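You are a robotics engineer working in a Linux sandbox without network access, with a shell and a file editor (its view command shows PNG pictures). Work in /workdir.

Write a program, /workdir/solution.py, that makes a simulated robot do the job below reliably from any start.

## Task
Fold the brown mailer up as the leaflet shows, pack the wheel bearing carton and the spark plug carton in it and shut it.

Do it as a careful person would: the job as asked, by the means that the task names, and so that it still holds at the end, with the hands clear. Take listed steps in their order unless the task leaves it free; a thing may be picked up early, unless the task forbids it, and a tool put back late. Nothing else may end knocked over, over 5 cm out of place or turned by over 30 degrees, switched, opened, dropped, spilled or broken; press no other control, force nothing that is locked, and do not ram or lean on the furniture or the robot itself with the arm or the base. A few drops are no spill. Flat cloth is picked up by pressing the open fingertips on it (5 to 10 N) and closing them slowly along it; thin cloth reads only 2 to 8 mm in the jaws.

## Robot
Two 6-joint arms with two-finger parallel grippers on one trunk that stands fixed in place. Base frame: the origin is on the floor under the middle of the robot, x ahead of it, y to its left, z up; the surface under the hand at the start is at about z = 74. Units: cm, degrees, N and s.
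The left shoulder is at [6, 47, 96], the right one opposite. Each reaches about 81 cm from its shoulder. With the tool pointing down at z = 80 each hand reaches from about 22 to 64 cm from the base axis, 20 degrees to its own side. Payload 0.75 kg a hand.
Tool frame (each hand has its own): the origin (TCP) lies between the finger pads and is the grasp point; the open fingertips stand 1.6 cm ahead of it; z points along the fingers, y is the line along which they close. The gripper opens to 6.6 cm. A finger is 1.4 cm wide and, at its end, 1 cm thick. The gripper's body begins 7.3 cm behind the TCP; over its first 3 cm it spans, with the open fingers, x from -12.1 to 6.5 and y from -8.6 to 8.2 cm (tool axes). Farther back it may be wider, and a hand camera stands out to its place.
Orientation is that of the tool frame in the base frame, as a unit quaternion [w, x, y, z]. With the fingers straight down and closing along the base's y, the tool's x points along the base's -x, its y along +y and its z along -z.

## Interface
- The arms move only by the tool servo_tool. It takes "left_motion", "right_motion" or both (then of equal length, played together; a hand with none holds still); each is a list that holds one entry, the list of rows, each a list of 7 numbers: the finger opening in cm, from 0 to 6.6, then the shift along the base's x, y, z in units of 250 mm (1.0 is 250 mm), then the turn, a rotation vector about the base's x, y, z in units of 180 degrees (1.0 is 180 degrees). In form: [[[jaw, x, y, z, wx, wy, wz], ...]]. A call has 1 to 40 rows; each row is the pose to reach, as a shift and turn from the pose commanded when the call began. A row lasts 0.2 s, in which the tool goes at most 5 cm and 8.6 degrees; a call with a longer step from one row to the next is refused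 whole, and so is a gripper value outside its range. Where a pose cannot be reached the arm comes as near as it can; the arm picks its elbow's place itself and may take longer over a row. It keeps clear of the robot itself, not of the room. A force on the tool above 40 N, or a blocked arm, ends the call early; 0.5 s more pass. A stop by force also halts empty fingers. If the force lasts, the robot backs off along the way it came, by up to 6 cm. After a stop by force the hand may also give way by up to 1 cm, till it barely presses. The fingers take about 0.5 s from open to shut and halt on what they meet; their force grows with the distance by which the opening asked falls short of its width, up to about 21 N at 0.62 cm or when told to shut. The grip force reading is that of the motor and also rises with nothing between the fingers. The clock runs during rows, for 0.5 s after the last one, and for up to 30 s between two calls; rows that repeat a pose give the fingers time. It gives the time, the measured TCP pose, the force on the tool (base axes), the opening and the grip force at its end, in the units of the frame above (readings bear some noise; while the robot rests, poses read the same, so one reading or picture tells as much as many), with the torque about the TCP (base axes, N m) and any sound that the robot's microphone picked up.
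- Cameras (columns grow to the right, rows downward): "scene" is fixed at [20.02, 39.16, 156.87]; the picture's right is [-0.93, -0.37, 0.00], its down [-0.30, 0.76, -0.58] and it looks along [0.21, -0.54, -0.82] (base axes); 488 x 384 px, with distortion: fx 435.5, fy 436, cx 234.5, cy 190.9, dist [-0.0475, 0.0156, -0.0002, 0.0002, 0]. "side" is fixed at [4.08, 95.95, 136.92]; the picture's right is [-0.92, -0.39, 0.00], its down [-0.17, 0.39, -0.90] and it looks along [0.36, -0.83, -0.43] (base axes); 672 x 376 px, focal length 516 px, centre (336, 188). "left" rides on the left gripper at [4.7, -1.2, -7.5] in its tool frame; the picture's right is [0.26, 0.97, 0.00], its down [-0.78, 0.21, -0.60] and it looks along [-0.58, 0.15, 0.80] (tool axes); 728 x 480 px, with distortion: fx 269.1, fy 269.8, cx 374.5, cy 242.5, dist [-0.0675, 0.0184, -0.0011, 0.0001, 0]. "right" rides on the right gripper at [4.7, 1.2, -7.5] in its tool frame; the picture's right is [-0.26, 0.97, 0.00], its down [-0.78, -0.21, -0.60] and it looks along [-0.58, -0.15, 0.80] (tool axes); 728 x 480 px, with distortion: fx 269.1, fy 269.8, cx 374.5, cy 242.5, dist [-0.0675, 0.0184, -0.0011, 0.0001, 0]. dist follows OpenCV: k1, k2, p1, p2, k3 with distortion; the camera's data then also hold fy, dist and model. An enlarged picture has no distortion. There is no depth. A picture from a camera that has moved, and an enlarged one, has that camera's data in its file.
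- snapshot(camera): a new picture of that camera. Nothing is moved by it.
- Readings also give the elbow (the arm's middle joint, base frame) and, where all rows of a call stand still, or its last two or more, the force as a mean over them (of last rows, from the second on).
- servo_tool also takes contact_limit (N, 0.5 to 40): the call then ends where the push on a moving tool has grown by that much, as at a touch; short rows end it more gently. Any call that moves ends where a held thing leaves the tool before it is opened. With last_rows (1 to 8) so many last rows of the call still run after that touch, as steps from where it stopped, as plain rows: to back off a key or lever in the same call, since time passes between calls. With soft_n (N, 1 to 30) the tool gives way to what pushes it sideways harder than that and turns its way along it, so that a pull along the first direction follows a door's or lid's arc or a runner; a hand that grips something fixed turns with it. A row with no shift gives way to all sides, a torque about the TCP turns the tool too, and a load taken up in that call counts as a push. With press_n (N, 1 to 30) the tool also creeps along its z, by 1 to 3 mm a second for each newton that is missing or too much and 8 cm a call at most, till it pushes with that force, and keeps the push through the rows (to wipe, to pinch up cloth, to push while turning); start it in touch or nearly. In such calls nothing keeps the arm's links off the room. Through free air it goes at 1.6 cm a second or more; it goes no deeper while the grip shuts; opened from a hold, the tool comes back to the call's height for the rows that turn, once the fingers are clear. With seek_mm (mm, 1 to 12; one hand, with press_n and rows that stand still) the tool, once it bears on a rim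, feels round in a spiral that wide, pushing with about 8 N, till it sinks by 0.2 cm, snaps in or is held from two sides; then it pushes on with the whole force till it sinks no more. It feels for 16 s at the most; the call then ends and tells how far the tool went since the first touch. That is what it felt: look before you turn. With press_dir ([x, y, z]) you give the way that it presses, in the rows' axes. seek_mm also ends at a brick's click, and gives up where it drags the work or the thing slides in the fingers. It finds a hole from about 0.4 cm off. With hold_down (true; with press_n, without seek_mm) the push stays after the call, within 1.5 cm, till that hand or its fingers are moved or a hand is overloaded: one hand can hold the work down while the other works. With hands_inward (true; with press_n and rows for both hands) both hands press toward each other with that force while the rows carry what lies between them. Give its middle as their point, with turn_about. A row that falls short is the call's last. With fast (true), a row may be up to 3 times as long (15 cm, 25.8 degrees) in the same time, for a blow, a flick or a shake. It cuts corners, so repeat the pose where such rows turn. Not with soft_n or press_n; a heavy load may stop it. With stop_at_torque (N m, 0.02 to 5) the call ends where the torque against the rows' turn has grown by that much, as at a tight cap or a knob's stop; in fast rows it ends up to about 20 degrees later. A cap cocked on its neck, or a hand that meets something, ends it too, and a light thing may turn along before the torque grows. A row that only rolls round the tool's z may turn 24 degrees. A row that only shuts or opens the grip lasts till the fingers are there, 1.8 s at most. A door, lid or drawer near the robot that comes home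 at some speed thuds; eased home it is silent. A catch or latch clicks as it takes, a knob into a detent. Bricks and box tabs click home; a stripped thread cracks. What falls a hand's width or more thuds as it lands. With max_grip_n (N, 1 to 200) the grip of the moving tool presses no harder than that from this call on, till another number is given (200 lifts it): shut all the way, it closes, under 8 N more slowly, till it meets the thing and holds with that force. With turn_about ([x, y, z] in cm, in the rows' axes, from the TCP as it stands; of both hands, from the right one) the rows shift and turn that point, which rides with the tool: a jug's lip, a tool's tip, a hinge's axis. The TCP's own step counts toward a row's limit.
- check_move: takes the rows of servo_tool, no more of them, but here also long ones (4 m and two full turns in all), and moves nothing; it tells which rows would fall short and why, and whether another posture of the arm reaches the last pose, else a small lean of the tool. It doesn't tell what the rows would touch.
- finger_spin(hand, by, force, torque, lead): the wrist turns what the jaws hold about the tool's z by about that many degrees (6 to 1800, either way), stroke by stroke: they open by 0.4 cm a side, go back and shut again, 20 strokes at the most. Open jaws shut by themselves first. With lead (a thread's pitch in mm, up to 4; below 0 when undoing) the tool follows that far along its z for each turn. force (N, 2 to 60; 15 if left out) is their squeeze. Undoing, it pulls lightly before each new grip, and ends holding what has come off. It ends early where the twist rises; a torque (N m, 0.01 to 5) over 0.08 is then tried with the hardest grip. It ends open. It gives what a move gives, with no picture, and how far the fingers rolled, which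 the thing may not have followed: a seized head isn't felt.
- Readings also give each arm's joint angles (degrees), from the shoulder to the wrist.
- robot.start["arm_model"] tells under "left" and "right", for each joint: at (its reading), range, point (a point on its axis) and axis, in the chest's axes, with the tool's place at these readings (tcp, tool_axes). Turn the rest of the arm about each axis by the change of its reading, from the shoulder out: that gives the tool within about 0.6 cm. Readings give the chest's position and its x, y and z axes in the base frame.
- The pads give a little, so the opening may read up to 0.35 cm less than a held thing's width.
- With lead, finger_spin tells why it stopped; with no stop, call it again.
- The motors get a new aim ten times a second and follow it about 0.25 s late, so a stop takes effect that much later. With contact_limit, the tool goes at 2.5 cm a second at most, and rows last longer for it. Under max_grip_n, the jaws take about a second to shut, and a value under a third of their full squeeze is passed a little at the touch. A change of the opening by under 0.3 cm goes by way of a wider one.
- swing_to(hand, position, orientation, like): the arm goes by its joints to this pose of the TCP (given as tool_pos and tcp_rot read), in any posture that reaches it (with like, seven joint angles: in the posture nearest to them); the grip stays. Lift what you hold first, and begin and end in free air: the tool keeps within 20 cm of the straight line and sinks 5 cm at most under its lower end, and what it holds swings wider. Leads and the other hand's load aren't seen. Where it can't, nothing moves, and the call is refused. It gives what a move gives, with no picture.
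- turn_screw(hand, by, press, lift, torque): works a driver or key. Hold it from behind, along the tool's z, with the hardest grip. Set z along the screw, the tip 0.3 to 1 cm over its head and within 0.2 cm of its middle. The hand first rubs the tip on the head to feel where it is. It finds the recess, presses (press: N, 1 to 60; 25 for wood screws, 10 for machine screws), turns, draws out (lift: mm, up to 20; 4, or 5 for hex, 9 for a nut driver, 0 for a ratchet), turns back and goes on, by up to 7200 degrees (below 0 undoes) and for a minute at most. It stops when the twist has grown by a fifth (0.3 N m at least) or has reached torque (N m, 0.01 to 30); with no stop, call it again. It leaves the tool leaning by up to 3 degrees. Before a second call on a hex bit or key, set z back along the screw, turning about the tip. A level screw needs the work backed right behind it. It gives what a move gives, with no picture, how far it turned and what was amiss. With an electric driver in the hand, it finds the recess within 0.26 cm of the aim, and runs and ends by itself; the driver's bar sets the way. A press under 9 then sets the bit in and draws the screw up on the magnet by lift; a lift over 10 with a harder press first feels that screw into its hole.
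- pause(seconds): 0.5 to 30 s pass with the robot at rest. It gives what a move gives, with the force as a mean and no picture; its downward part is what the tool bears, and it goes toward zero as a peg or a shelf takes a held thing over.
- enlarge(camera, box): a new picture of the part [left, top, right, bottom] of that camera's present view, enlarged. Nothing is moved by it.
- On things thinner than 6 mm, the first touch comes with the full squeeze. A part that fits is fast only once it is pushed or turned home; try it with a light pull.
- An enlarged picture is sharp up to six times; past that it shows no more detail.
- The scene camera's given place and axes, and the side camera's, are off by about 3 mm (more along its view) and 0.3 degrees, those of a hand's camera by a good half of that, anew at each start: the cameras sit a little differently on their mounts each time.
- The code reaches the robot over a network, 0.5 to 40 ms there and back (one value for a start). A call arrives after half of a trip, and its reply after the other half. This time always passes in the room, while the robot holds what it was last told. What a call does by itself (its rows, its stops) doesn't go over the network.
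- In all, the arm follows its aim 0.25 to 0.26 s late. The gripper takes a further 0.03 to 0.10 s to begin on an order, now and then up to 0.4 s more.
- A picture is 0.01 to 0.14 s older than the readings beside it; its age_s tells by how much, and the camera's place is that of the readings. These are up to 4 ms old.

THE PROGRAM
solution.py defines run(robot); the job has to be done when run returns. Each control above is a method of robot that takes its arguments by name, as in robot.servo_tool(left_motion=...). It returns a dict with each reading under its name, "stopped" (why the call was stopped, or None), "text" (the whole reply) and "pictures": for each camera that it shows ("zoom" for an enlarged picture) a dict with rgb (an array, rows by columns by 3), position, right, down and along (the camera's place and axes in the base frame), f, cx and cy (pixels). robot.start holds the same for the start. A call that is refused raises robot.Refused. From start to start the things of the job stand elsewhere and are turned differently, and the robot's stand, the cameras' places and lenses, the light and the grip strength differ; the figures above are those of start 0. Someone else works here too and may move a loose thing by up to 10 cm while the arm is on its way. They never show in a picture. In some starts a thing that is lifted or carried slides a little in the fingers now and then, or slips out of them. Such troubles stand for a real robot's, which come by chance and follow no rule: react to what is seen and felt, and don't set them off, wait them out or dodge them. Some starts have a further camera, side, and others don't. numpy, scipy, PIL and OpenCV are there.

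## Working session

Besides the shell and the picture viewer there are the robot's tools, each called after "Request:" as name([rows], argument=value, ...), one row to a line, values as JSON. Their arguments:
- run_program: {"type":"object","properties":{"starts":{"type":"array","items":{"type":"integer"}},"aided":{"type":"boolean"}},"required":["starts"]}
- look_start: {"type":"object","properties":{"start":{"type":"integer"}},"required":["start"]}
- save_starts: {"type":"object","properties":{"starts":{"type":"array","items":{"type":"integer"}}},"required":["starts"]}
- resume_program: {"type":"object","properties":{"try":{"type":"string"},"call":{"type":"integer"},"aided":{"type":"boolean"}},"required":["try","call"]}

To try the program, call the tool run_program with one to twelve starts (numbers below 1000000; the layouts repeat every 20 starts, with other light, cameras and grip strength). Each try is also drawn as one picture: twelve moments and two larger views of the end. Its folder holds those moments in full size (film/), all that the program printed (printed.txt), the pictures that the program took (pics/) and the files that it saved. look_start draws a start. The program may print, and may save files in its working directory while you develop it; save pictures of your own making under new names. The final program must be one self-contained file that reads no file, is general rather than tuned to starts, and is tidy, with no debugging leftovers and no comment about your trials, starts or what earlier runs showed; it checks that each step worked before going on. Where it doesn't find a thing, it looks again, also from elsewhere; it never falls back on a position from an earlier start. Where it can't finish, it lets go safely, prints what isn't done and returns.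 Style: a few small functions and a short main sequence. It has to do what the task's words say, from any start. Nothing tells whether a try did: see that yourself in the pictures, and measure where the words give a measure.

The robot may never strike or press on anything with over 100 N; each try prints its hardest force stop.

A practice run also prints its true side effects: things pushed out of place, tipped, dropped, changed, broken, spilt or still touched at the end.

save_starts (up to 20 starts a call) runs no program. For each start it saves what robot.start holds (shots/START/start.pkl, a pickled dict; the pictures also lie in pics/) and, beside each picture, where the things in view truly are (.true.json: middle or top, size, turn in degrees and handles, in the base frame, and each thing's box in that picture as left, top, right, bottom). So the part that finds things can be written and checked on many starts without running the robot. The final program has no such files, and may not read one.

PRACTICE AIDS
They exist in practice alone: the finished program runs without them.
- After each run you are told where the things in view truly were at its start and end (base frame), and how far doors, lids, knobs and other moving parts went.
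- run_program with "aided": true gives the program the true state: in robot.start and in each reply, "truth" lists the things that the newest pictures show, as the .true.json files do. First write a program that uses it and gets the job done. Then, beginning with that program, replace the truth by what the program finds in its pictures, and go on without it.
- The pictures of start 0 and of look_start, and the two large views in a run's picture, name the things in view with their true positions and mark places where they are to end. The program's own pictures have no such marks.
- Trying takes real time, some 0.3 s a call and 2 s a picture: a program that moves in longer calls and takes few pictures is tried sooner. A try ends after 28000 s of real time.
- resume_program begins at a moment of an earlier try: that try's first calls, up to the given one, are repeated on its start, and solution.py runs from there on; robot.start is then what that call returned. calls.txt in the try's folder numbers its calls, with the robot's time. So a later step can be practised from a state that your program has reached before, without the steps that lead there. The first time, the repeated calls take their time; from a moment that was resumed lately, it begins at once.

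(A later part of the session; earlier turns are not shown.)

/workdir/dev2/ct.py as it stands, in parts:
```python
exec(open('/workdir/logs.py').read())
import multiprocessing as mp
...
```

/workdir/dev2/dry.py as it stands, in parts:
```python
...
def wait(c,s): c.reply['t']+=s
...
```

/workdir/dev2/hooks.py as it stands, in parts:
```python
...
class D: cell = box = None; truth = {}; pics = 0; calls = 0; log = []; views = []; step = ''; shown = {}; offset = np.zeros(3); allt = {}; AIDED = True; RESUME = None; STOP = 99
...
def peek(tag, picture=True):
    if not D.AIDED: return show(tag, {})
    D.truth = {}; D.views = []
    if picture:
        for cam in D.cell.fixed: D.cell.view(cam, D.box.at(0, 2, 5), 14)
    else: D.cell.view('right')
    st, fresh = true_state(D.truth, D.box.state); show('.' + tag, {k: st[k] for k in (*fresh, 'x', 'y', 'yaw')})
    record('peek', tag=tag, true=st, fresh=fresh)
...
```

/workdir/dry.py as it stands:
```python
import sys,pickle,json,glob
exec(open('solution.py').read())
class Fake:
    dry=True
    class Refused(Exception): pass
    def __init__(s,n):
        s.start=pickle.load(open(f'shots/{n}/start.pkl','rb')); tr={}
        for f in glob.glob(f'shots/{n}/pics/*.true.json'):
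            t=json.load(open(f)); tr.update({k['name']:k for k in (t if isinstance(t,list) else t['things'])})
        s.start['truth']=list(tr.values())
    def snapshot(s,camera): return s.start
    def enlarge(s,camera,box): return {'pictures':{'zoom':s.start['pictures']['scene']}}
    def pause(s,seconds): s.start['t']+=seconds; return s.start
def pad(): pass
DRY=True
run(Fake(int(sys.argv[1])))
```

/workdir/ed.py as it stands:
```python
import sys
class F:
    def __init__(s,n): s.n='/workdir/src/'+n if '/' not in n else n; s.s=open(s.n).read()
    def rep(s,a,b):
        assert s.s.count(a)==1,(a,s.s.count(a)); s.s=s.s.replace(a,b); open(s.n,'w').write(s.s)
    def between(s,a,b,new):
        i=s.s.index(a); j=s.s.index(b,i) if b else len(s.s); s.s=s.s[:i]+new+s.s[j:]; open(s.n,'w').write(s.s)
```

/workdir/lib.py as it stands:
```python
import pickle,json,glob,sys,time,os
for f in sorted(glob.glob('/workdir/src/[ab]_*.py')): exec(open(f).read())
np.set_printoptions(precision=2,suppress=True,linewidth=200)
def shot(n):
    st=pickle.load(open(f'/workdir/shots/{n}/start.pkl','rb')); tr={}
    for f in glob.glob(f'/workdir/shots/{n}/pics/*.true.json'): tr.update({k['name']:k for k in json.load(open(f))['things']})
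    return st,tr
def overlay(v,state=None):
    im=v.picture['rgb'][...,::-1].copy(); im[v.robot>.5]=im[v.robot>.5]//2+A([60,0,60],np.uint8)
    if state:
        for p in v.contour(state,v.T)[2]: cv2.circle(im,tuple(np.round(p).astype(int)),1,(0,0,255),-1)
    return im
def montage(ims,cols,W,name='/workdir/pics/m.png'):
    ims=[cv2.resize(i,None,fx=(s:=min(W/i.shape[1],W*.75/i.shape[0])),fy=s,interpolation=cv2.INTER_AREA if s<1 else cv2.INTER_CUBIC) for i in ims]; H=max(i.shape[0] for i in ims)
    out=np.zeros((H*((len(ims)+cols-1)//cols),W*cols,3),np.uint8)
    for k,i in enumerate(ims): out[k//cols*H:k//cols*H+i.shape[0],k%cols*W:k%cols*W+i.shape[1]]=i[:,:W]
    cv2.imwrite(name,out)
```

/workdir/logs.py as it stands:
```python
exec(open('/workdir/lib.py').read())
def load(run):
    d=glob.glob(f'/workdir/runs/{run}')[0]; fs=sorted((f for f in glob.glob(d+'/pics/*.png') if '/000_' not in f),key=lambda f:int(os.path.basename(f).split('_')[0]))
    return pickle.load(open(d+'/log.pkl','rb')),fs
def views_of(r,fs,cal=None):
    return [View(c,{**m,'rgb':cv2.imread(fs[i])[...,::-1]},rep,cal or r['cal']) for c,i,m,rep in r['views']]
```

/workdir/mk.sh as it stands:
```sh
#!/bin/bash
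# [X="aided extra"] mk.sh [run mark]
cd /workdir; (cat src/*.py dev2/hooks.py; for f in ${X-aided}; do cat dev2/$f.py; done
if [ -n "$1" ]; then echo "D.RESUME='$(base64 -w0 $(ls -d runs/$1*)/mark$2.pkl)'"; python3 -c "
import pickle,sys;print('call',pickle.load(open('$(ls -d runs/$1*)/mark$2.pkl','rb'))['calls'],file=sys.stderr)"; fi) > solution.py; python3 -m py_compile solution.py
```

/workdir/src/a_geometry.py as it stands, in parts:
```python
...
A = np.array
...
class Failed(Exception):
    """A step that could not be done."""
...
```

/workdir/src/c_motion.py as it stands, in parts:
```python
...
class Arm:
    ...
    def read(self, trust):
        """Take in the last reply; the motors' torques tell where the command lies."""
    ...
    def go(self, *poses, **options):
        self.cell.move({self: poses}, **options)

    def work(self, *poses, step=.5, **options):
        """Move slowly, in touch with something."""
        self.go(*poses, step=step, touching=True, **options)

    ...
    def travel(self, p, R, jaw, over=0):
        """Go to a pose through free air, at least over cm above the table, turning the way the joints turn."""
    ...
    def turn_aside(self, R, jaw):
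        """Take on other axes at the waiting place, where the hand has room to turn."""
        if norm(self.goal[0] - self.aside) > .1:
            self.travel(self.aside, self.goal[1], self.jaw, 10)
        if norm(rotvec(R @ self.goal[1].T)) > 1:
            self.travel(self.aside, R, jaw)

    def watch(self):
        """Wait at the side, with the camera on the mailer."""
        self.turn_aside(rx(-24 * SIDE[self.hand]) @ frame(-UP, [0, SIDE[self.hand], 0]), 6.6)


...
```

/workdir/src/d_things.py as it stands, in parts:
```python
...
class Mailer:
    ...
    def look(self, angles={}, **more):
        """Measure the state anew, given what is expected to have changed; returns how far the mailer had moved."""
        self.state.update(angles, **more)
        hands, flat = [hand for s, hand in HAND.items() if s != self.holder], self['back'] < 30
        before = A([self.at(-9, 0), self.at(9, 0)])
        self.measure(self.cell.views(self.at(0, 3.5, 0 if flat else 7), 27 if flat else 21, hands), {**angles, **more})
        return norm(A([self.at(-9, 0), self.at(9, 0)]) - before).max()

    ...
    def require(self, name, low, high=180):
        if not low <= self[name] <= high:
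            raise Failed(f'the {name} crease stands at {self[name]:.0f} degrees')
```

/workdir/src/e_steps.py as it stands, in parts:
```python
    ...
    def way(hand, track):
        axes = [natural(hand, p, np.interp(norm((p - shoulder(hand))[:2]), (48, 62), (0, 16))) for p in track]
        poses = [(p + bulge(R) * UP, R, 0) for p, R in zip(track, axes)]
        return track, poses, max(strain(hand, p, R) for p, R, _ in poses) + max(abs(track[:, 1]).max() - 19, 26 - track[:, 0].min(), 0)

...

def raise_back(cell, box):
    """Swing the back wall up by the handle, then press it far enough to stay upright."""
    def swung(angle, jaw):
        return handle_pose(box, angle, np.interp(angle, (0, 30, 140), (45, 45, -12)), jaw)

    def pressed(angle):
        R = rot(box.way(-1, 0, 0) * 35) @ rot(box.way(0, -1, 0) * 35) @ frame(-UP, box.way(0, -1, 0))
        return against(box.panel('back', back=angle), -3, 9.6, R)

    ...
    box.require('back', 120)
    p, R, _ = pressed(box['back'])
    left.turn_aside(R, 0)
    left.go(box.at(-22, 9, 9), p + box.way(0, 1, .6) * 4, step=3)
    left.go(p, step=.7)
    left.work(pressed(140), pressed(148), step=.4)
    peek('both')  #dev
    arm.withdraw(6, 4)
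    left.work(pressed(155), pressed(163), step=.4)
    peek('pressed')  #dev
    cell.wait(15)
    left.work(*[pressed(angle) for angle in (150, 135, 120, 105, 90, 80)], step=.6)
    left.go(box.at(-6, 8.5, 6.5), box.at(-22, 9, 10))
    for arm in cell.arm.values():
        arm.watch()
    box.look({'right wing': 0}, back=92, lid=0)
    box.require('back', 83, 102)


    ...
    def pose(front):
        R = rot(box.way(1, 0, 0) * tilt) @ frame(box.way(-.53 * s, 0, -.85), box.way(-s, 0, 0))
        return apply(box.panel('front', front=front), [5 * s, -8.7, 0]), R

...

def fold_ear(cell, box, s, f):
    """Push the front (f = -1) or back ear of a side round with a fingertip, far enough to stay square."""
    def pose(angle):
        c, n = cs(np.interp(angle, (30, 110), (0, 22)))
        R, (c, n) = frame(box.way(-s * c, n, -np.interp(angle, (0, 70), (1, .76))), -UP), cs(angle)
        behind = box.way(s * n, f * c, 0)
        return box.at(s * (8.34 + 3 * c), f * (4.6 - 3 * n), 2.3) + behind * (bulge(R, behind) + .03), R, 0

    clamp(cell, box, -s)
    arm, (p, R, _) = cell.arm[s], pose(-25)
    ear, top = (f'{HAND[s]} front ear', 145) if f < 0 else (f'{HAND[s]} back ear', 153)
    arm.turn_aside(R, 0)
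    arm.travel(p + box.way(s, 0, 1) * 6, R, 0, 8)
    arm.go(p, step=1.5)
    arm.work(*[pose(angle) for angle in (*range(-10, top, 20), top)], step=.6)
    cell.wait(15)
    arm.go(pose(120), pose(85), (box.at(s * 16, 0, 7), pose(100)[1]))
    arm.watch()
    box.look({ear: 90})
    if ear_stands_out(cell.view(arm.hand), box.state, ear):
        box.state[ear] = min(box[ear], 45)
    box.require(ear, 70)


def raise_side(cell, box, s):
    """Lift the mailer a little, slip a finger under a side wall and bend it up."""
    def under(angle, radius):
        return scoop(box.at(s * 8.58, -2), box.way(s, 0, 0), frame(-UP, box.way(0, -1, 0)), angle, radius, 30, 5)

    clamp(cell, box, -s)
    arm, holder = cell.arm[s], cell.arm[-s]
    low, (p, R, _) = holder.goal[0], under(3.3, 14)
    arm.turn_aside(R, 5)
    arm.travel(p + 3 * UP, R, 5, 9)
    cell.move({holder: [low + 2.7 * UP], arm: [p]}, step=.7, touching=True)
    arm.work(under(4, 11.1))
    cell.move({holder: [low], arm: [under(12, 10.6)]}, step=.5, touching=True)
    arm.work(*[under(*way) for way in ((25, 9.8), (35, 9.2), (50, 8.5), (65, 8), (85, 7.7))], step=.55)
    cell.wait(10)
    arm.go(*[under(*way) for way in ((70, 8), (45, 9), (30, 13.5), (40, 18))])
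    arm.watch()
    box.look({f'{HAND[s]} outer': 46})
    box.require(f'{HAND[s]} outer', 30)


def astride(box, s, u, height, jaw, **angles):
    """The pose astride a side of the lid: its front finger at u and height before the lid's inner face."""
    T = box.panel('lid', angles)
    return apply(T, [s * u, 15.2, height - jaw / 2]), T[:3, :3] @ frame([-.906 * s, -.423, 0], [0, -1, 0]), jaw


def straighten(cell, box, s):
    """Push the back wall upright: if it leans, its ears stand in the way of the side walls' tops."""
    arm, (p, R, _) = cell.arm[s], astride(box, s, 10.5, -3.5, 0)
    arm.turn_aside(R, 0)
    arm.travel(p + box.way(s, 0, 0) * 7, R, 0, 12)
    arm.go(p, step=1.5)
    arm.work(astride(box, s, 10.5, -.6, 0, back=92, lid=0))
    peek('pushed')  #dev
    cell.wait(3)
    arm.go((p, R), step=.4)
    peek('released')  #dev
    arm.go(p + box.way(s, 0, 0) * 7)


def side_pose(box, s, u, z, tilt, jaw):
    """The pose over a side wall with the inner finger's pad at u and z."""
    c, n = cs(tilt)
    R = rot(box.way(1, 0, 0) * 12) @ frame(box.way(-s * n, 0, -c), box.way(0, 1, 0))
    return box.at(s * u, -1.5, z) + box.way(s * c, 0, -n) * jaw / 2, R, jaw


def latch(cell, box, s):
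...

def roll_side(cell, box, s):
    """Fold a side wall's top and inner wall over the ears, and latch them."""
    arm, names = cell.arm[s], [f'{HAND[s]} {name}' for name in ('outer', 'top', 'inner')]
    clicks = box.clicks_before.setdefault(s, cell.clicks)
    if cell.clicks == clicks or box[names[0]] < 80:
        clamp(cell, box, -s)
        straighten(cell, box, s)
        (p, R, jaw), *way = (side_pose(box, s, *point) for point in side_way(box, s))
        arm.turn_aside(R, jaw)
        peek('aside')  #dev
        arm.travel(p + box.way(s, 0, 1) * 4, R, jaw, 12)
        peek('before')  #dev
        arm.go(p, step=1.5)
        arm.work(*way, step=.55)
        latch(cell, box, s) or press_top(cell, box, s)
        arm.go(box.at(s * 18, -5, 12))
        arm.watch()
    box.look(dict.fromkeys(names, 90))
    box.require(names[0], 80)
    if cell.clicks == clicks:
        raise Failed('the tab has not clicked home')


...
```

```bash
cd /workdir; cat > /tmp/b.py <<'EOF'
exec(open('/workdir/logs.py').read())
for d in sorted(glob.glob('/workdir/runs/050_*')):
    L=pickle.load(open(d+'/log.pkl','rb')); out=[]; last=None
    for r in L:
        if r['kind'] in('look','peek') and 'back' in r['fresh'] and r['true']['back']>30:
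            st=r['step'].replace('fold_ear','E').replace('raise_side','S').replace('roll_side','R').replace('raise_back','B').replace(' ','')
            if st.startswith('pack'): break
            if st!=last: out.append(st); last=st
            out.append((r.get('tag','')[:2])+'%.0f'%r['true']['back'])
    print(d[-2:],' '.join(out)[:330])
EOF
python3 /tmp/b.py
```

```text
21 B[] 132 bo139 pr144 E[1,-1] 88 86 86 E[1,1] 81 E[-1,-1] 81 81 81 E[-1,1] 80 S[-1] 80 R[-1] pu92 be79 do80 do80 to80 to81 81 81 81 pu91 be86 do86 86 85 pu91 be91 90 90 pu91 be91 90 90 90 pu91 be87 do86
23 B[] 133 bo139 pr144 E[1,-1] 88 86 86 E[1,1] 82 E[-1,-1] 82 81 81 E[-1,1] 82 S[-1] 82 R[-1] pu92 be88 do88 88 S[1] 88 88 88 R[1] pu88 be88 82
24 B[] 133 bo140 pr144 E[1,-1] 88 86 86 E[1,1] 82 E[-1,-1] 82 81 81 E[-1,1] 80 S[-1] 80 R[-1] pu92 be88 do88 88 S[1] 88 88 88 R[1] pu88 be88 83
25 B[] 132 bo142 pr145 E[1,-1] 88 85 85 E[1,1] 88 88 86 81 E[-1,-1] 81 80 80 E[-1,1] 80 S[-1] 80 R[-1] pu92 be79 do80 do80 to81 to81 81 81 81 pu91 be91 do91 91 91 91 pu91 be91 do91 90 90 pu90 be90 do90 90 90 pu90 be90
27 B[] 133 bo142 pr146 E[1,-1] 89 87 87 E[1,1] 82 E[-1,-1] 82 81 81 E[-1,1] 84 S[-1] 83 R[-1] pu92 be90 do87 87 S[1] 87 87 87 R[1] be88 82
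29 B[] 135 bo142 pr146 E[1,-1] 89 86 86 E[1,1] 82 E[-1,-1] 82 82 82 E[-1,1] 81 S[-1] 81 R[-1] pu92 be90 do89 89 S[1] 89 89 89 R[1] be89 83
32 B[] 131 bo140 pr144 E[1,-1] 88 86 86 E[1,1] 84 E[-1,-1] 83 83 83 E[-1,1] 82 S[-1] 82 R[-1] pu92 be87 do87 87 S[1] 87 87 87 R[1] pu88 be88 82
33 B[] 130 bo140 pr143 E[1,-1] 88 86 86 E[1,1] 81 E[-1,-1] 81 81 81 E[-1,1] 82 S[-1] 82 R[-1] pu92 be88 do88 88 S[1] 88 88 88 R[1] pu88 be88 do82 82
34 B[] 133 bo142 pr146 E[1,-1] 89 86 86 E[1,1] 82 E[-1,-1] 82 81 81 E[-1,1] 82 S[-1] 82 R[-1] pu92 be90 do89 do89 89 S[1] 89 89 89 R[1] be89 82
35 B[] 127 bo138 pr142 E[1,-1] 86 84 84 E[1,1] 80 E[-1,-1] 80 80 80 E[-1,1] 80 S[-1] 80 R[-1] pu92 be83 do83 83 S[1] 83 83 83 R[1] pu87 be87 do81 81
36 B[] 132 bo142 pr146 E[1,-1] 89 86 86 E[1,1] 83 E[-1,-1] 83 82 82 E[-1,1] 82 S[-1] 82 R[-1] pu92 be89 do89 89 S[1] 89 89 89 R[1] be89 82
37 B[] 132 bo142 pr146 E[1,-1] 89 86 86 E[1,1] 82 E[-1,-1] 82 81 81 E[-1,1] 81 S[-1] 81 R[-1] pu92 be80 do81 do81 to81 to81 81 81 81 pu91 be91 do89 89 89 89 pu90 be91 do91 do90 to90 to90 90 90 90 pu91 be91 do91 do91 to91 91 90 90 pu91 be91 do91 do91 to91 91
```

```bash
cd /workdir; cat > /tmp/b2.py <<'EOF'
exec(open('/workdir/logs.py').read())
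from collections import defaultdict
E=defaultdict(list)
for d in sorted(glob.glob('/workdir/runs/050_*')):
    L=pickle.load(open(d+'/log.pkl','rb'))
    for r in L:
        if r['kind']=='look' and 'back' in r['fresh'] and r['true']['back']>30:
            E[r['step']].append((r['found']['back']-r['true']['back'], r['found']['back']+r['found']['lid']-r['true']['back']-r['true']['lid'], r['true']['lid']))
for k,v in E.items(): v=A(v); print(k[:22].ljust(22),len(v),'back',np.percentile(v[:,0],[0,10,50,90,100]).round(1),'sum',np.percentile(v[:,1],[0,50,100]).round(1),'lid',np.percentile(v[:,2],[0,50,100]).round(1))
EOF
python3 /tmp/b2.py
```

```text
raise_back[]           12 back [-47.7 -46.1 -45.4 -43.1 -40.4] sum [-52.9 -52.4 -48.7] lid [4.8 7.2 8.6]
fold_ear[1, -1]        36 back [-6.6 -2.1 -0.8 -0.1  0.1] sum [-0.2  0.5  3.9] lid [-0.5 -0.3  0.6]
fold_ear[1, 1]         15 back [-3.6 -0.7  0.4  3.1  3.9] sum [-23.2  -0.2   6.1] lid [0.4 0.5 0.6]
fold_ear[-1, -1]       36 back [-1.9 -0.4  0.2  0.8  1.5] sum [-0.6 -0.1  6.5] lid [0.3 0.5 0.6]
fold_ear[-1, 1]        12 back [-1.2 -0.2  0.4  0.5  0.6] sum [-0.5 -0.1  5.8] lid [0.3 0.4 0.7]
raise_side[-1]         12 back [-0.4 -0.4  0.3  0.5  0.7] sum [-0.6 -0.2  5.8] lid [0.3 0.4 0.6]
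roll_side[-1]          42 back [-10.7  -4.3  -0.2   1.    2. ] sum [-11.6   0.3   8.7] lid [-0.7  0.5  1.3]
raise_side[1]          27 back [-3.8 -1.8 -0.2  0.4  0.5] sum [-6.  -0.1  7.4] lid [0.3 0.4 0.7]
roll_side[1]           9 back [-0.8 -0.5  1.3  2.7  4. ] sum [-0.8  4.1  8. ] lid [-7.2 -1.5 -0.1]
fold_tuck[-1]          27 back [-0.9 -0.5  0.   1.   1.5] sum [-2.8  0.1  7.5] lid [-7.3 -1.3 11.2]
fold_wing[-1]          9 back [-3.2 -2.4  0.   1.4  1.6] sum [-1.3  0.4  1.1] lid [-2.7 -0.3 11.1]
fold_wing[1]           27 back [-3.5 -1.6 -0.4  0.2  0.5] sum [-0.7  0.2 11.8] lid [-4.   0.2  1.6]
shut[]                 9 back [-2.7 -1.  -0.3 -0.  -0. ] sum [52.4 59.5 61.4] lid [28.5 29.9 35.1]
```

```bash
cd /workdir; cat > /tmp/e3.py <<'EOF'
exec(open('/workdir/ed.py').read())
f=F('e_steps.py')
f.between('def straighten(', 'def side_pose(', '''def straighten(cell, box, s):
    """Push the back wall upright: if it leans, its ears stand in the way of the side walls' tops."""
    arm = cell.arm[s]
    for _ in range(3):
        p, R, _ = astride(box, s, 10.5, -3.5, 0)
        arm.turn_aside(R, 0)
        arm.travel(p + box.way(s, 0, 0) * 7, R, 0, 12)
        arm.go(p, step=1.5)
        arm.work(astride(box, s, 10.5, -.6, 0, back=92, lid=0))
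        peek('pushed')  #dev
        cell.wait(3)
        arm.work((p, R), step=.25)
        peek('released')  #dev
        arm.go(p + box.way(s, 0, 0) * 7)
        arm.watch()
        box.look(back=87)
        if box['back'] > 84:
            return


''')
f.rep("        peek('aside')  #dev\n","")
f.rep("left.work(pressed(155), pressed(163), step=.4)\n    peek('pressed')  #dev\n    cell.wait(15)","left.work(pressed(154), pressed(159), step=.4)\n    peek('pressed')  #dev\n    cell.wait(30)")
f.rep("back=92, lid=0)\n    box.require('back', 83, 102)","back=90, lid=0)\n    box.require('back', 82, 102)")
f.rep("arm, (p, R, _) = cell.arm[s], pose(-25)","arm, (p, R, _) = cell.arm[s], pose(-30)")
EOF
python3 /tmp/e3.py; cat > dev2/force.py <<'EOF'
_straighten, _latch, FORCED = straighten, latch, set()
def mode(): return int(abs(D.cell.robot.start['left_force'][0]) * 10 + abs(D.cell.robot.start['right_force'][1]) * 10 + .01) % 3
def straighten(cell, box, s):
    if mode() == 1 and s == -1 and s not in FORCED: FORCED.add(s); print('FORCED no straightening'); return
    _straighten(cell, box, s)
_side_way = side_way
def side_way(box, s):
    w = _side_way(box, s); print('  # way', len(w))
    return w[:10] if mode() == 2 and s not in FORCED else w
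def latch(cell, box, s):
    if mode() == 2 and s not in FORCED: FORCED.add(s); raise Failed('FORCED abort')
    return _latch(cell, box, s)
EOF
./mk.sh; python3 dev2/dry.py 5 2>&1 | sed -n '/===== 5/,/===== 12/p' | cut -c1-200;  python3 dev2/dry.py 5 2>&1 | tail -3; X="aided force" ./mk.sh
```

```text
===== 5 raise_back[] call 0 t203
   !! touch:644<hold:937 lplat 0.9@3/4
   !! raise_back:1107 lplat 1.0@1/15 l f:front 0.4@1/15
   !! withdraw:649<raise_back:1118 r f:Rfe 0.8@1/5
===== 6 fold_ear[1, -1] call 0 t302
   !! clamp:1162<fold_ear:1184 l Lwin 0.0@4/4
   !! clamp:1163<fold_ear:1184 l Lwin 0.0@1/2
   !! fold_ear:1192 r f:Rfe 0.2@1/8
===== 7 fold_ear[1, 1] call 0 t347
   !! fold_ear:1190 r Rwin 0.9@22/22
===== 8 fold_ear[-1, -1] call 0 t379
   !! fold_ear:1192 l f:Lfe 0.2@1/8 lshirt 0.7@7/8
===== 9 fold_ear[-1, 1] call 0 t436
   !! fold_ear:1190 l Lwin 0.9@22/22
   !! fold_ear:1192 lshirt 0.7@7/8
===== 10 raise_side[-1] call 0 t468
   !! raise_side:1209 lshirt 0.4@7/7
   !! raise_side:1210 lshirt -1.1@5/5
   !! raise_side:1211 lshirt -0.6@1/6
   !! raise_side:1212 lshirt -0.1@1/6
===== 11 roll_side[-1] call 0 t500
   !! latch:1260<latch:56 l Linn 0.9@10/10
   !! latch:1265<latch:56 l f:Lout 0.9@1/5
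===== 12 raise_side[1] call 0 t553
   !! turn_aside:654<watch:660 l f:lid 0.7@1/10
The mailer is packed and shut.
looks 49 t 967.8000000000006
```

Request:
run_program(starts=[20,21,22,25,26,28,30,31,34,37,38,39], aided=true)

```text
start 20: the program ran to its end; ended at 1101 s after 642 calls; force stops 0; side effects: none; picture: runs/052_start20/film.png
truly, at the start (base frame, cm): brown mailer middle [38.1, -1.4, 74.1], turned -81.0 degrees; wheel bearing carton middle [38.2, -27.2, 74.8], turned 101.0 degrees; brown mailer inside top [38.5, -1.4, 74.2], turned -81.0 degrees; spark plug carton middle [56.6, -22.1, 75.0], turned -37.0 degrees; brown mailer left outer wall middle [36.2, 10.0, 74.1], turned to -0.0 degrees (shut 90.0, open 0.0); brown mailer left front ear middle [29.1, 7.6, 74.1], turned to -0.0 degrees (shut 90.0, open 0.0); brown mailer left wall top middle [35.7, 13.1, 74.1], turned to -0.0 degrees (shut 90.0, open 0.0); brown mailer left inner wall middle [35.2, 16.2, 74.1], turned to -0.0 degrees (shut 90.0, open 0.0); brown mailer left back ear middle [43.7, 10.0, 74.1], turned to 0.0 degrees (shut 90.0, open 0.0); brown mailer front wall middle [30.7, -2.6, 74.1], turned to 0.0 degrees (shut 90.0, open 0.0); brown mailer back wall middle [45.5, -0.2, 74.1], turned to -0.0 degrees (shut 90.0, open 0.0); brown mailer left lid wing middle [51.3, 10.8, 74.1], turned to 0.0 degrees (shut 90.0, open 0.0); brown mailer lid middle [52.9, 1.0, 74.1], turned to -0.0 degrees (shut 90.0, open 0.0); brown mailer right front ear middle [32.5, -12.8, 74.1], turned to -0.0 degrees (shut 90.0, open 0.0); brown mailer right outer wall middle [39.9, -12.8, 74.1], turned to -0.0 degrees (shut 90.0, open 0.0); brown mailer right back ear middle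 [47.0, -10.4, 74.1], turned to 0.0 degrees (shut 90.0, open 0.0)
truly, at the end (base frame, cm): brown mailer middle [36.6, 0.7, 74.1], turned -88.0 degrees; wheel bearing carton middle [35.9, -3.9, 75.0], turned -89.0 degrees; brown mailer inside top [37.0, 0.7, 74.2], turned -88.0 degrees; spark plug carton middle [38.3, 3.3, 75.2], turned 96.0 degrees; brown mailer left wall top middle [36.2, 9.1, 80.0], turned to 87.9 degrees (shut 90.0, open 0.0); brown mailer right wall top middle [36.9, -7.7, 80.0], turned to 86.9 degrees (shut 90.0, open 0.0); brown mailer left outer wall middle [36.2, 9.3, 77.1], turned to 89.5 degrees (shut 90.0, open 0.0); brown mailer left lid wing middle [36.3, 8.4, 77.6], turned to 91.9 degrees (shut 90.0, open 0.0); brown mailer left front ear middle [33.2, 8.9, 77.1], turned to 89.3 degrees (shut 90.0, open 0.0); brown mailer left inner wall middle [36.2, 8.8, 77.1], turned to 91.4 degrees (shut 90.0, open 0.0); brown mailer left back ear middle [38.8, 9.1, 76.8], turned to 89.4 degrees (shut 90.0, open 0.0); brown mailer right front ear middle [33.9, -7.8, 77.1], turned to 89.4 degrees (shut 90.0, open 0.0); brown mailer right outer wall middle [36.9, -7.9, 77.1], turned to 89.5 degrees (shut 90.0, open 0.0); brown mailer right lid wing middle [37.0, -7.0, 77.6], turned to 91.5 degrees (shut 90.0, open 0.0); brown mailer right inner wall middle [36.9, -7.4, 77.2], turned to 92.3 degrees (shut 90.0, open 0.0); brown mailer right back ear middle [39.5, -7.6, 76.8], turned to 89.4 degrees (shut 90.0, open 0.0)
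truly, parts that move: brown mailer left outer wall turns from 90 (shut) to 0 (open) degrees: -0 at the start, -1.4 to 90.3 on the way, 89.5 at the end; brown mailer left front ear turns from 90 (shut) to 0 (open) degrees: -0 at the start, -4.4 to 152.4 on the way, 89.3 at the end; brown mailer left wall top turns from 90 (shut) to 0 (open) degrees: -0 at the start, -0.2 to 91.3 on the way, 87.9 at the end; brown mailer left inner wall turns from 90 (shut) to 0 (open) degrees: -0 at the start, -0 to 109.5 on the way, 91.4 at the end; brown mailer left back ear turns from 90 (shut) to 0 (open) degrees: 0 at the start, -26.5 to 150.5 on the way, 89.4 at the end; brown mailer front wall turns from 90 (shut) to 0 (open) degrees: 0 at the start, 0 to 141.9 on the way, 82.3 at the end; brown mailer back wall turns from 90 (shut) to 0 (open) degrees: -0 at the start, -0.4 to 151.5 on the way, 91.2 at the end; brown mailer left lid wing turns from 90 (shut) to 0 (open) degrees: 0 at the start, -1.3 to 154.7 on the way, 91.9 at the end
 [l0.3/11N/j6.6] lid=91 tuck=88 
  look a97 t1101 [] lid=86 x=37.3 
The mailer is packed and shut.

start 21: the program ran to its end; ended at 1295 s after 829 calls; force stops 0; side effects: none; picture: runs/052_start21/film.png
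truly, at the start (base frame, cm): brown mailer middle [41.5, 6.9, 74.1], turned -152.0 degrees; wheel bearing carton middle [60.6, -27.1, 74.8], turned 25.0 degrees; brown mailer inside top [41.7, 6.5, 74.2], turned -152.0 degrees; spark plug carton middle [40.6, -32.6, 75.0], turned 15.0 degrees; brown mailer right front ear middle [28.9, 8.6, 74.1], turned to -0.0 degrees (shut 90.0, open 0.0); brown mailer front wall middle [38.0, 13.5, 74.1], turned to 0.0 degrees (shut 90.0, open 0.0); brown mailer right outer wall middle [31.3, 1.5, 74.1], turned to -0.0 degrees (shut 90.0, open 0.0); brown mailer right wall top middle [28.4, 0.0, 74.1], turned to -0.0 degrees (shut 90.0, open 0.0); brown mailer right lid wing middle [39.7, -11.1, 74.1], turned to 0.0 degrees (shut 90.0, open 0.0); brown mailer tuck flap middle [51.7, -12.7, 74.1], turned to -0.0 degrees (shut 90.0, open 0.0); brown mailer right inner wall middle [25.7, -1.4, 74.1], turned to -0.0 degrees (shut 90.0, open 0.0); brown mailer right back ear middle [35.8, -4.5, 74.1], turned to 0.0 degrees (shut 90.0, open 0.0); brown mailer back wall middle [45.0, 0.2, 74.1], turned to -0.0 degrees (shut 90.0, open 0.0); brown mailer left front ear middle [47.2, 18.2, 74.1], turned to -0.0 degrees (shut 90.0, open 0.0); brown mailer left outer wall middle [51.7, 12.2, 74.1], turned to -0.0 degrees (shut 90.0, open 0.0); brown mailer lid middle [48.4, -6.4, 74.1], turned to -0.0 degrees (shut 90.0, open 0.0)
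truly, at the end (base frame, cm): brown mailer middle [37.9, 1.8, 74.1], turned -89.0 degrees; wheel bearing carton middle [27.9, -26.8, 74.8], turned -90.0 degrees; brown mailer inside top [38.3, 1.8, 74.2], turned -89.0 degrees; spark plug carton middle [46.8, -26.8, 75.0], turned 0.0 degrees; brown mailer left lid wing middle [42.8, 11.8, 84.5], turned to 0.8 degrees (shut 90.0, open 0.0); brown mailer right lid wing middle [42.8, -8.0, 84.5], turned to 10.1 degrees (shut 90.0, open 0.0); brown mailer left wall top middle [37.7, 10.2, 80.0], turned to 88.0 degrees (shut 90.0, open 0.0); brown mailer right inner wall middle [38.2, -15.0, 76.6], turned to -0.2 degrees (shut 90.0, open 0.0); brown mailer tuck flap middle [43.4, 1.9, 91.6], turned to 0.1 degrees (shut 90.0, open 0.0); brown mailer left outer wall middle [37.7, 10.4, 77.1], turned to 89.5 degrees (shut 90.0, open 0.0); brown mailer left front ear middle [35.1, 10.1, 76.9], turned to 89.4 degrees (shut 90.0, open 0.0); brown mailer left inner wall middle [37.7, 9.9, 77.1], turned to 91.3 degrees (shut 90.0, open 0.0); brown mailer left back ear middle [40.5, 10.2, 77.0], turned to 89.4 degrees (shut 90.0, open 0.0); brown mailer right wall top middle [38.2, -12.8, 74.4], turned to 43.7 degrees (shut 90.0, open 0.0); brown mailer lid middle [43.0, 1.9, 84.5], turned to 0.4 degrees (shut 90.0, open 0.0); brown mailer right front ear middle [35.4, -6.8, 76.9], turned to 83.7 degrees (shut 90.0, open 0.0)
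truly, parts that move: brown mailer right front ear turns from 90 (shut) to 0 (open) degrees: -0 at the start, -5.2 to 155.2 on the way, 83.7 at the end; brown mailer front wall turns from 90 (shut) to 0 (open) degrees: 0 at the start, -0.4 to 141.8 on the way, 89.7 at the end; brown mailer right outer wall turns from 90 (shut) to 0 (open) degrees: -0 at the start, -0.7 to 10.2 on the way, 2 at the end; brown mailer right wall top turns from 90 (shut) to 0 (open) degrees: -0 at the start, -0 to 45.2 on the way, 43.7 at the end; brown mailer right lid wing turns from 90 (shut) to 0 (open) degrees: 0 at the start, -12.3 to 81.2 on the way, 10.1 at the end; brown mailer tuck flap turns from 90 (shut) to 0 (open) degrees: -0 at the start, -0 to 0.2 on the way, 0.1 at the end; brown mailer right inner wall turns from 90 (shut) to 0 (open) degrees: -0 at the start, -0.2 to 6.7 on the way, -0.2 at the end; brown mailer right back ear turns from 90 (shut) to 0 (open) degrees: 0 at the start, -13.4 to 94.8 on the way, 54.9 at the end
aring carton'], pack ['spark plug carton'], fold_tuck [-1], fold_wing [-1], fold_wing [1], shut []

start 22: the program ran to its end; ended at 1891 s after 1131 calls; force stops 8, the hardest at 51 N; side effects: none; picture: runs/052_start22/film.png
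truly, at the start (base frame, cm): brown mailer middle [34.9, 1.5, 74.1], turned -85.0 degrees; wheel bearing carton middle [33.3, -32.8, 74.8], turned 107.0 degrees; brown mailer inside top [35.3, 1.5, 74.2], turned -85.0 degrees; spark plug carton middle [30.7, -24.1, 75.0], turned -122.0 degrees; brown mailer back wall middle [42.4, 2.1, 74.1], turned to -0.0 degrees (shut 90.0, open 0.0); brown mailer front wall middle [27.4, 0.8, 74.1], turned to 0.0 degrees (shut 90.0, open 0.0); brown mailer left outer wall middle [33.8, 13.0, 74.1], turned to -0.0 degrees (shut 90.0, open 0.0); brown mailer left back ear middle [41.3, 12.4, 74.1], turned to 0.0 degrees (shut 90.0, open 0.0); brown mailer left front ear middle [26.6, 11.1, 74.1], turned to -0.0 degrees (shut 90.0, open 0.0); brown mailer left wall top middle [33.6, 16.1, 74.1], turned to -0.0 degrees (shut 90.0, open 0.0); brown mailer right outer wall middle [36.0, -10.0, 74.1], turned to -0.0 degrees (shut 90.0, open 0.0); brown mailer right back ear middle [43.2, -8.2, 74.1], turned to 0.0 degrees (shut 90.0, open 0.0); brown mailer right front ear middle [28.5, -9.5, 74.1], turned to -0.0 degrees (shut 90.0, open 0.0); brown mailer right inner wall middle [36.5, -16.3, 74.1], turned to -0.0 degrees (shut 90.0, open 0.0); brown mailer lid middle [49.8, 2.8, 74.1], turned to -0.0 degrees (shut 90.0, open 0.0); brown mailer left inner wall middle [33.3, 19.2, 74.1], turned to -0.0 degrees (shut 90.0, open 0.0)
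truly, at the end (base frame, cm): brown mailer middle [36.9, 0.9, 74.1], turned -88.0 degrees; wheel bearing carton middle [37.0, -3.3, 75.0], turned -87.0 degrees; spark plug carton middle [39.5, 3.8, 75.2], turned -89.0 degrees; brown mailer left wall top middle [36.6, 9.3, 80.0], turned to 88.3 degrees (shut 90.0, open 0.0); brown mailer right wall top middle [37.3, -7.4, 80.0], turned to 88.7 degrees (shut 90.0, open 0.0); brown mailer left lid wing middle [36.5, 8.4, 78.0], turned to 96.7 degrees (shut 90.0, open 0.0); brown mailer left outer wall middle [36.6, 9.5, 77.1], turned to 89.5 degrees (shut 90.0, open 0.0); brown mailer left front ear middle [33.8, 9.2, 77.0], turned to 89.4 degrees (shut 90.0, open 0.0); brown mailer left inner wall middle [36.6, 9.0, 77.1], turned to 91.0 degrees (shut 90.0, open 0.0); brown mailer left back ear middle [39.2, 9.4, 76.8], turned to 89.4 degrees (shut 90.0, open 0.0); brown mailer right lid wing middle [37.1, -6.7, 78.0], turned to 92.0 degrees (shut 90.0, open 0.0); brown mailer right front ear middle [34.5, -7.5, 77.0], turned to 89.6 degrees (shut 90.0, open 0.0); brown mailer right outer wall middle [37.3, -7.7, 77.1], turned to 89.6 degrees (shut 90.0, open 0.0); brown mailer right inner wall middle [37.3, -7.2, 77.1], turned to 90.6 degrees (shut 90.0, open 0.0); brown mailer lid middle [36.9, 0.9, 80.2], turned to 86.3 degrees (shut 90.0, open 0.0); brown mailer tuck flap middle [32.5, 0.7, 77.7], turned to 92.7 degrees (shut 90.0, open 0.0)
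truly, parts that move: brown mailer back wall turns from 90 (shut) to 0 (open) degrees: -0 at the start, -0.8 to 152.6 on the way, 91.3 at the end; brown mailer front wall turns from 90 (shut) to 0 (open) degrees: 0 at the start, 0 to 141.9 on the way, 86.4 at the end; brown mailer left outer wall turns from 90 (shut) to 0 (open) degrees: -0 at the start, -1.3 to 90.8 on the way, 89.5 at the end; brown mailer left back ear turns from 90 (shut) to 0 (open) degrees: 0 at the start, -27.5 to 151.7 on the way, 89.4 at the end; brown mailer left front ear turns from 90 (shut) to 0 (open) degrees: -0 at the start, -4.3 to 152.5 on the way, 89.4 at the end; brown mailer left wall top turns from 90 (shut) to 0 (open) degrees: -0 at the start, -0 to 102.2 on the way, 88.3 at the end; brown mailer right outer wall turns from 90 (shut) to 0 (open) degrees: -0 at the start, -1.7 to 106.8 on the way, 89.6 at the end; brown mailer right back ear turns from 90 (shut) to 0 (open) degrees: 0 at the start, -13.4 to 161.7 on the way, 89.4 at the end
9 
  look a96 t1891 [] lid=90 tuck=90 Ltop=68 Lfe=77 x=37.6 !Lfe=89
The mailer is packed and shut.

start 25: the program ran to its end; ended at 1342 s after 791 calls; force stops 6, the hardest at 49 N; side effects: none; picture: runs/052_start25/film.png
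truly, at the start (base frame, cm): brown mailer middle [37.2, 4.8, 74.1], turned -66.0 degrees; wheel bearing carton middle [26.5, -16.6, 74.8], turned -164.0 degrees; brown mailer inside top [37.6, 4.9, 74.2], turned -66.0 degrees; spark plug carton middle [43.1, -26.2, 75.0], turned 171.0 degrees; brown mailer left outer wall middle [32.6, 15.4, 74.1], turned to -0.0 degrees (shut 90.0, open 0.0); brown mailer left front ear middle [26.3, 11.3, 74.1], turned to -0.0 degrees (shut 90.0, open 0.0); brown mailer left wall top middle [31.3, 18.3, 74.1], turned to -0.0 degrees (shut 90.0, open 0.0); brown mailer left back ear middle [39.8, 17.2, 74.1], turned to 0.0 degrees (shut 90.0, open 0.0); brown mailer front wall middle [30.3, 1.8, 74.1], turned to 0.0 degrees (shut 90.0, open 0.0); brown mailer back wall middle [44.1, 7.8, 74.1], turned to -0.0 degrees (shut 90.0, open 0.0); brown mailer left inner wall middle [30.0, 21.1, 74.1], turned to -0.0 degrees (shut 90.0, open 0.0); brown mailer right front ear middle [34.6, -7.6, 74.1], turned to -0.0 degrees (shut 90.0, open 0.0); brown mailer left lid wing middle [47.0, 19.9, 74.1], turned to 0.0 degrees (shut 90.0, open 0.0); brown mailer lid middle [50.9, 10.8, 74.1], turned to -0.0 degrees (shut 90.0, open 0.0); brown mailer right outer wall middle [41.8, -5.8, 74.1], turned to -0.0 degrees (shut 90.0, open 0.0); brown mailer right inner wall middle [44.4, -11.6, 74.1], turned to -0.0 degrees (shut 90.0, open 0.0)
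truly, at the end (base frame, cm): brown mailer middle [39.0, 3.6, 74.1], turned -89.0 degrees; wheel bearing carton middle [28.0, -26.9, 74.8], turned -179.0 degrees; brown mailer inside top [39.4, 3.6, 74.2], turned -89.0 degrees; spark plug carton middle [46.9, -26.8, 75.0], turned 179.0 degrees; brown mailer left lid wing middle [44.7, 13.6, 84.4], turned to 1.0 degrees (shut 90.0, open 0.0); brown mailer left wall top middle [38.9, 11.9, 80.0], turned to 90.2 degrees (shut 90.0, open 0.0); brown mailer tuck flap middle [45.8, 3.6, 91.5], turned to -0.0 degrees (shut 90.0, open 0.0); brown mailer right lid wing middle [45.0, -6.3, 84.4], turned to 2.2 degrees (shut 90.0, open 0.0); brown mailer left front ear middle [36.1, 11.9, 76.9], turned to 89.4 degrees (shut 90.0, open 0.0); brown mailer left outer wall middle [38.8, 12.2, 77.1], turned to 89.5 degrees (shut 90.0, open 0.0); brown mailer right inner wall middle [39.2, -13.6, 76.1], turned to -1.1 degrees (shut 90.0, open 0.0); brown mailer left inner wall middle [38.9, 11.6, 77.1], turned to 89.1 degrees (shut 90.0, open 0.0); brown mailer left back ear middle [41.8, 12.0, 77.1], turned to 89.3 degrees (shut 90.0, open 0.0); brown mailer lid middle [44.9, 3.6, 84.4], turned to 0.2 degrees (shut 90.0, open 0.0); brown mailer right wall top middle [39.1, -11.1, 74.2], turned to 36.9 degrees (shut 90.0, open 0.0); brown mailer right front ear middle [36.3, -5.4, 76.9], turned to 73.8 degrees (shut 90.0, open 0.0)
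truly, parts that move: brown mailer left outer wall turns from 90 (shut) to 0 (open) degrees: -0 at the start, -1.3 to 104.1 on the way, 89.5 at the end; brown mailer left front ear turns from 90 (shut) to 0 (open) degrees: -0 at the start, -4.3 to 167 on the way, 89.4 at the end; brown mailer left wall top turns from 90 (shut) to 0 (open) degrees: -0 at the start, -0 to 102.1 on the way, 90.2 at the end; brown mailer left back ear turns from 90 (shut) to 0 (open) degrees: 0 at the start, -25.2 to 152.7 on the way, 89.3 at the end; brown mailer front wall turns from 90 (shut) to 0 (open) degrees: 0 at the start, 0 to 141.9 on the way, 88 at the end; brown mailer back wall turns from 90 (shut) to 0 (open) degrees: -0 at the start, -0.5 to 151.1 on the way, 82.5 at the end; brown mailer left inner wall turns from 90 (shut) to 0 (open) degrees: -0 at the start, -0 to 108.5 on the way, 89.1 at the end; brown mailer right front ear turns from 90 (shut) to 0 (open) degrees: -0 at the start, -5.3 to 130.9 on the way, 73.8 at the end
aring carton'], pack ['spark plug carton'], fold_tuck [-1], fold_wing [-1], fold_wing [1], shut []

start 26: the program ran to its end; ended at 1070 s after 658 calls; force stops 7, the hardest at 49 N; side effects: none; picture: runs/052_start26/film.png
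truly, at the start (base frame, cm): brown mailer middle [35.7, -1.7, 74.1], turned -126.0 degrees; wheel bearing carton middle [31.5, -27.4, 74.8], turned 106.0 degrees; brown mailer inside top [36.1, -1.9, 74.2], turned -126.0 degrees; spark plug carton middle [53.8, -23.6, 75.1], turned 148.0 degrees; brown mailer front wall middle [29.6, 2.7, 74.1], turned to -0.0 degrees (shut 90.0, open 0.0); brown mailer left front ear middle [35.8, 11.0, 74.1], turned to -0.0 degrees (shut 90.0, open 0.0); brown mailer left outer wall middle [42.5, 7.7, 74.1], turned to -0.0 degrees (shut 90.0, open 0.0); brown mailer back wall middle [41.9, -6.1, 74.1], turned to -0.0 degrees (shut 90.0, open 0.0); brown mailer left wall top middle [44.4, 10.3, 74.1], turned to -0.0 degrees (shut 90.0, open 0.0); brown mailer left back ear middle [47.8, 2.4, 74.1], turned to 0.0 degrees (shut 90.0, open 0.0); brown mailer right front ear middle [23.7, -5.7, 74.1], turned to 0.0 degrees (shut 90.0, open 0.0); brown mailer right outer wall middle [29.0, -11.0, 74.1], turned to 0.0 degrees (shut 90.0, open 0.0); brown mailer left inner wall middle [46.2, 12.8, 74.1], turned to -0.0 degrees (shut 90.0, open 0.0); brown mailer right back ear middle [35.6, -14.3, 74.1], turned to 0.0 degrees (shut 90.0, open 0.0); brown mailer right wall top middle [27.1, -13.6, 74.1], turned to -0.0 degrees (shut 90.0, open 0.0); brown mailer lid middle [47.9, -10.5, 74.1], turned to -0.0 degrees (shut 90.0, open 0.0)
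truly, at the end (base frame, cm): brown mailer middle [38.4, -4.1, 74.1], turned -91.0 degrees; wheel bearing carton middle [28.2, -27.1, 74.8], turned 89.0 degrees; brown mailer inside top [38.8, -4.1, 74.2], turned -91.0 degrees; spark plug carton middle [46.9, -27.0, 75.0], turned -179.0 degrees; brown mailer right lid wing middle [45.7, -14.2, 84.1], turned to 2.2 degrees (shut 90.0, open 0.0); brown mailer tuck flap middle [47.9, -4.3, 90.9], turned to 0.0 degrees (shut 90.0, open 0.0); brown mailer right front ear middle [35.4, -12.4, 77.0], turned to 89.1 degrees (shut 90.0, open 0.0); brown mailer left inner wall middle [38.7, 8.2, 80.2], turned to 5.7 degrees (shut 90.0, open 0.0); brown mailer right back ear middle [41.7, -12.5, 77.3], turned to 89.9 degrees (shut 90.0, open 0.0); brown mailer right inner wall middle [38.0, -21.9, 74.3], turned to 1.0 degrees (shut 90.0, open 0.0); brown mailer right wall top middle [38.1, -18.8, 74.2], turned to 1.0 degrees (shut 90.0, open 0.0); brown mailer left lid wing middle [46.0, 5.7, 84.1], turned to 3.5 degrees (shut 90.0, open 0.0); brown mailer left wall top middle [38.7, 9.5, 77.4], turned to 77.7 degrees (shut 90.0, open 0.0); brown mailer right outer wall middle [38.2, -15.6, 74.1], turned to 0.5 degrees (shut 90.0, open 0.0); brown mailer lid middle [45.9, -4.2, 84.1], turned to 0.7 degrees (shut 90.0, open 0.0); brown mailer left outer wall middle [38.6, 7.1, 75.6], turned to 30.9 degrees (shut 90.0, open 0.0)
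truly, parts that move: brown mailer front wall turns from 90 (shut) to 0 (open) degrees: -0 at the start, -0 to 142.6 on the way, 85.2 at the end; brown mailer left front ear turns from 90 (shut) to 0 (open) degrees: -0 at the start, -5.2 to 153.1 on the way, 92.5 at the end; brown mailer left outer wall turns from 90 (shut) to 0 (open) degrees: -0 at the start, -1.7 to 91 on the way, 30.9 at the end; brown mailer back wall turns from 90 (shut) to 0 (open) degrees: -0 at the start, -0.6 to 152.8 on the way, 73.3 at the end; brown mailer left wall top turns from 90 (shut) to 0 (open) degrees: -0 at the start, -0 to 136.3 on the way, 77.7 at the end; brown mailer left back ear turns from 90 (shut) to 0 (open) degrees: 0 at the start, -27.5 to 152.2 on the way, 91.4 at the end; brown mailer right front ear turns from 90 (shut) to 0 (open) degrees: 0 at the start, -6.2 to 151.2 on the way, 89.1 at the end; brown mailer right outer wall turns from 90 (shut) to 0 (open) degrees: 0 at the start, -1.5 to 11.5 on the way, 0.5 at the end
aring carton'], pack ['spark plug carton'], fold_tuck [-1], fold_wing [-1], fold_wing [1], shut []

start 28: the program ran to its end; ended at 1028 s after 618 calls; force stops 5, the hardest at 50 N; side effects: none; picture: runs/052_start28/film.png
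truly, at the start (base frame, cm): brown mailer middle [35.2, -2.3, 74.1], turned -73.0 degrees; wheel bearing carton middle [42.4, -30.9, 74.8], turned -26.0 degrees; brown mailer inside top [35.6, -2.2, 74.2], turned -73.0 degrees; spark plug carton middle [29.7, -30.2, 75.0], turned 134.0 degrees; brown mailer right inner wall middle [40.5, -19.3, 74.1], turned to -0.0 degrees (shut 90.0, open 0.0); brown mailer right wall top middle [39.6, -16.3, 74.1], turned to -0.0 degrees (shut 90.0, open 0.0); brown mailer right front ear middle [31.2, -14.3, 74.1], turned to -0.0 degrees (shut 90.0, open 0.0); brown mailer right outer wall middle [38.6, -13.3, 74.1], turned to -0.0 degrees (shut 90.0, open 0.0); brown mailer left front ear middle [25.1, 5.4, 74.1], turned to -0.0 degrees (shut 90.0, open 0.0); brown mailer front wall middle [28.0, -4.5, 74.1], turned to 0.0 degrees (shut 90.0, open 0.0); brown mailer left outer wall middle [31.8, 8.8, 74.1], turned to -0.0 degrees (shut 90.0, open 0.0); brown mailer left wall top middle [30.8, 11.8, 74.1], turned to -0.0 degrees (shut 90.0, open 0.0); brown mailer left back ear middle [39.2, 9.8, 74.1], turned to 0.0 degrees (shut 90.0, open 0.0); brown mailer left inner wall middle [29.9, 14.8, 74.1], turned to -0.0 degrees (shut 90.0, open 0.0); brown mailer back wall middle [42.4, 0.0, 74.1], turned to -0.0 degrees (shut 90.0, open 0.0); brown mailer right back ear middle [45.3, -9.9, 74.1], turned to 0.0 degrees (shut 90.0, open 0.0)
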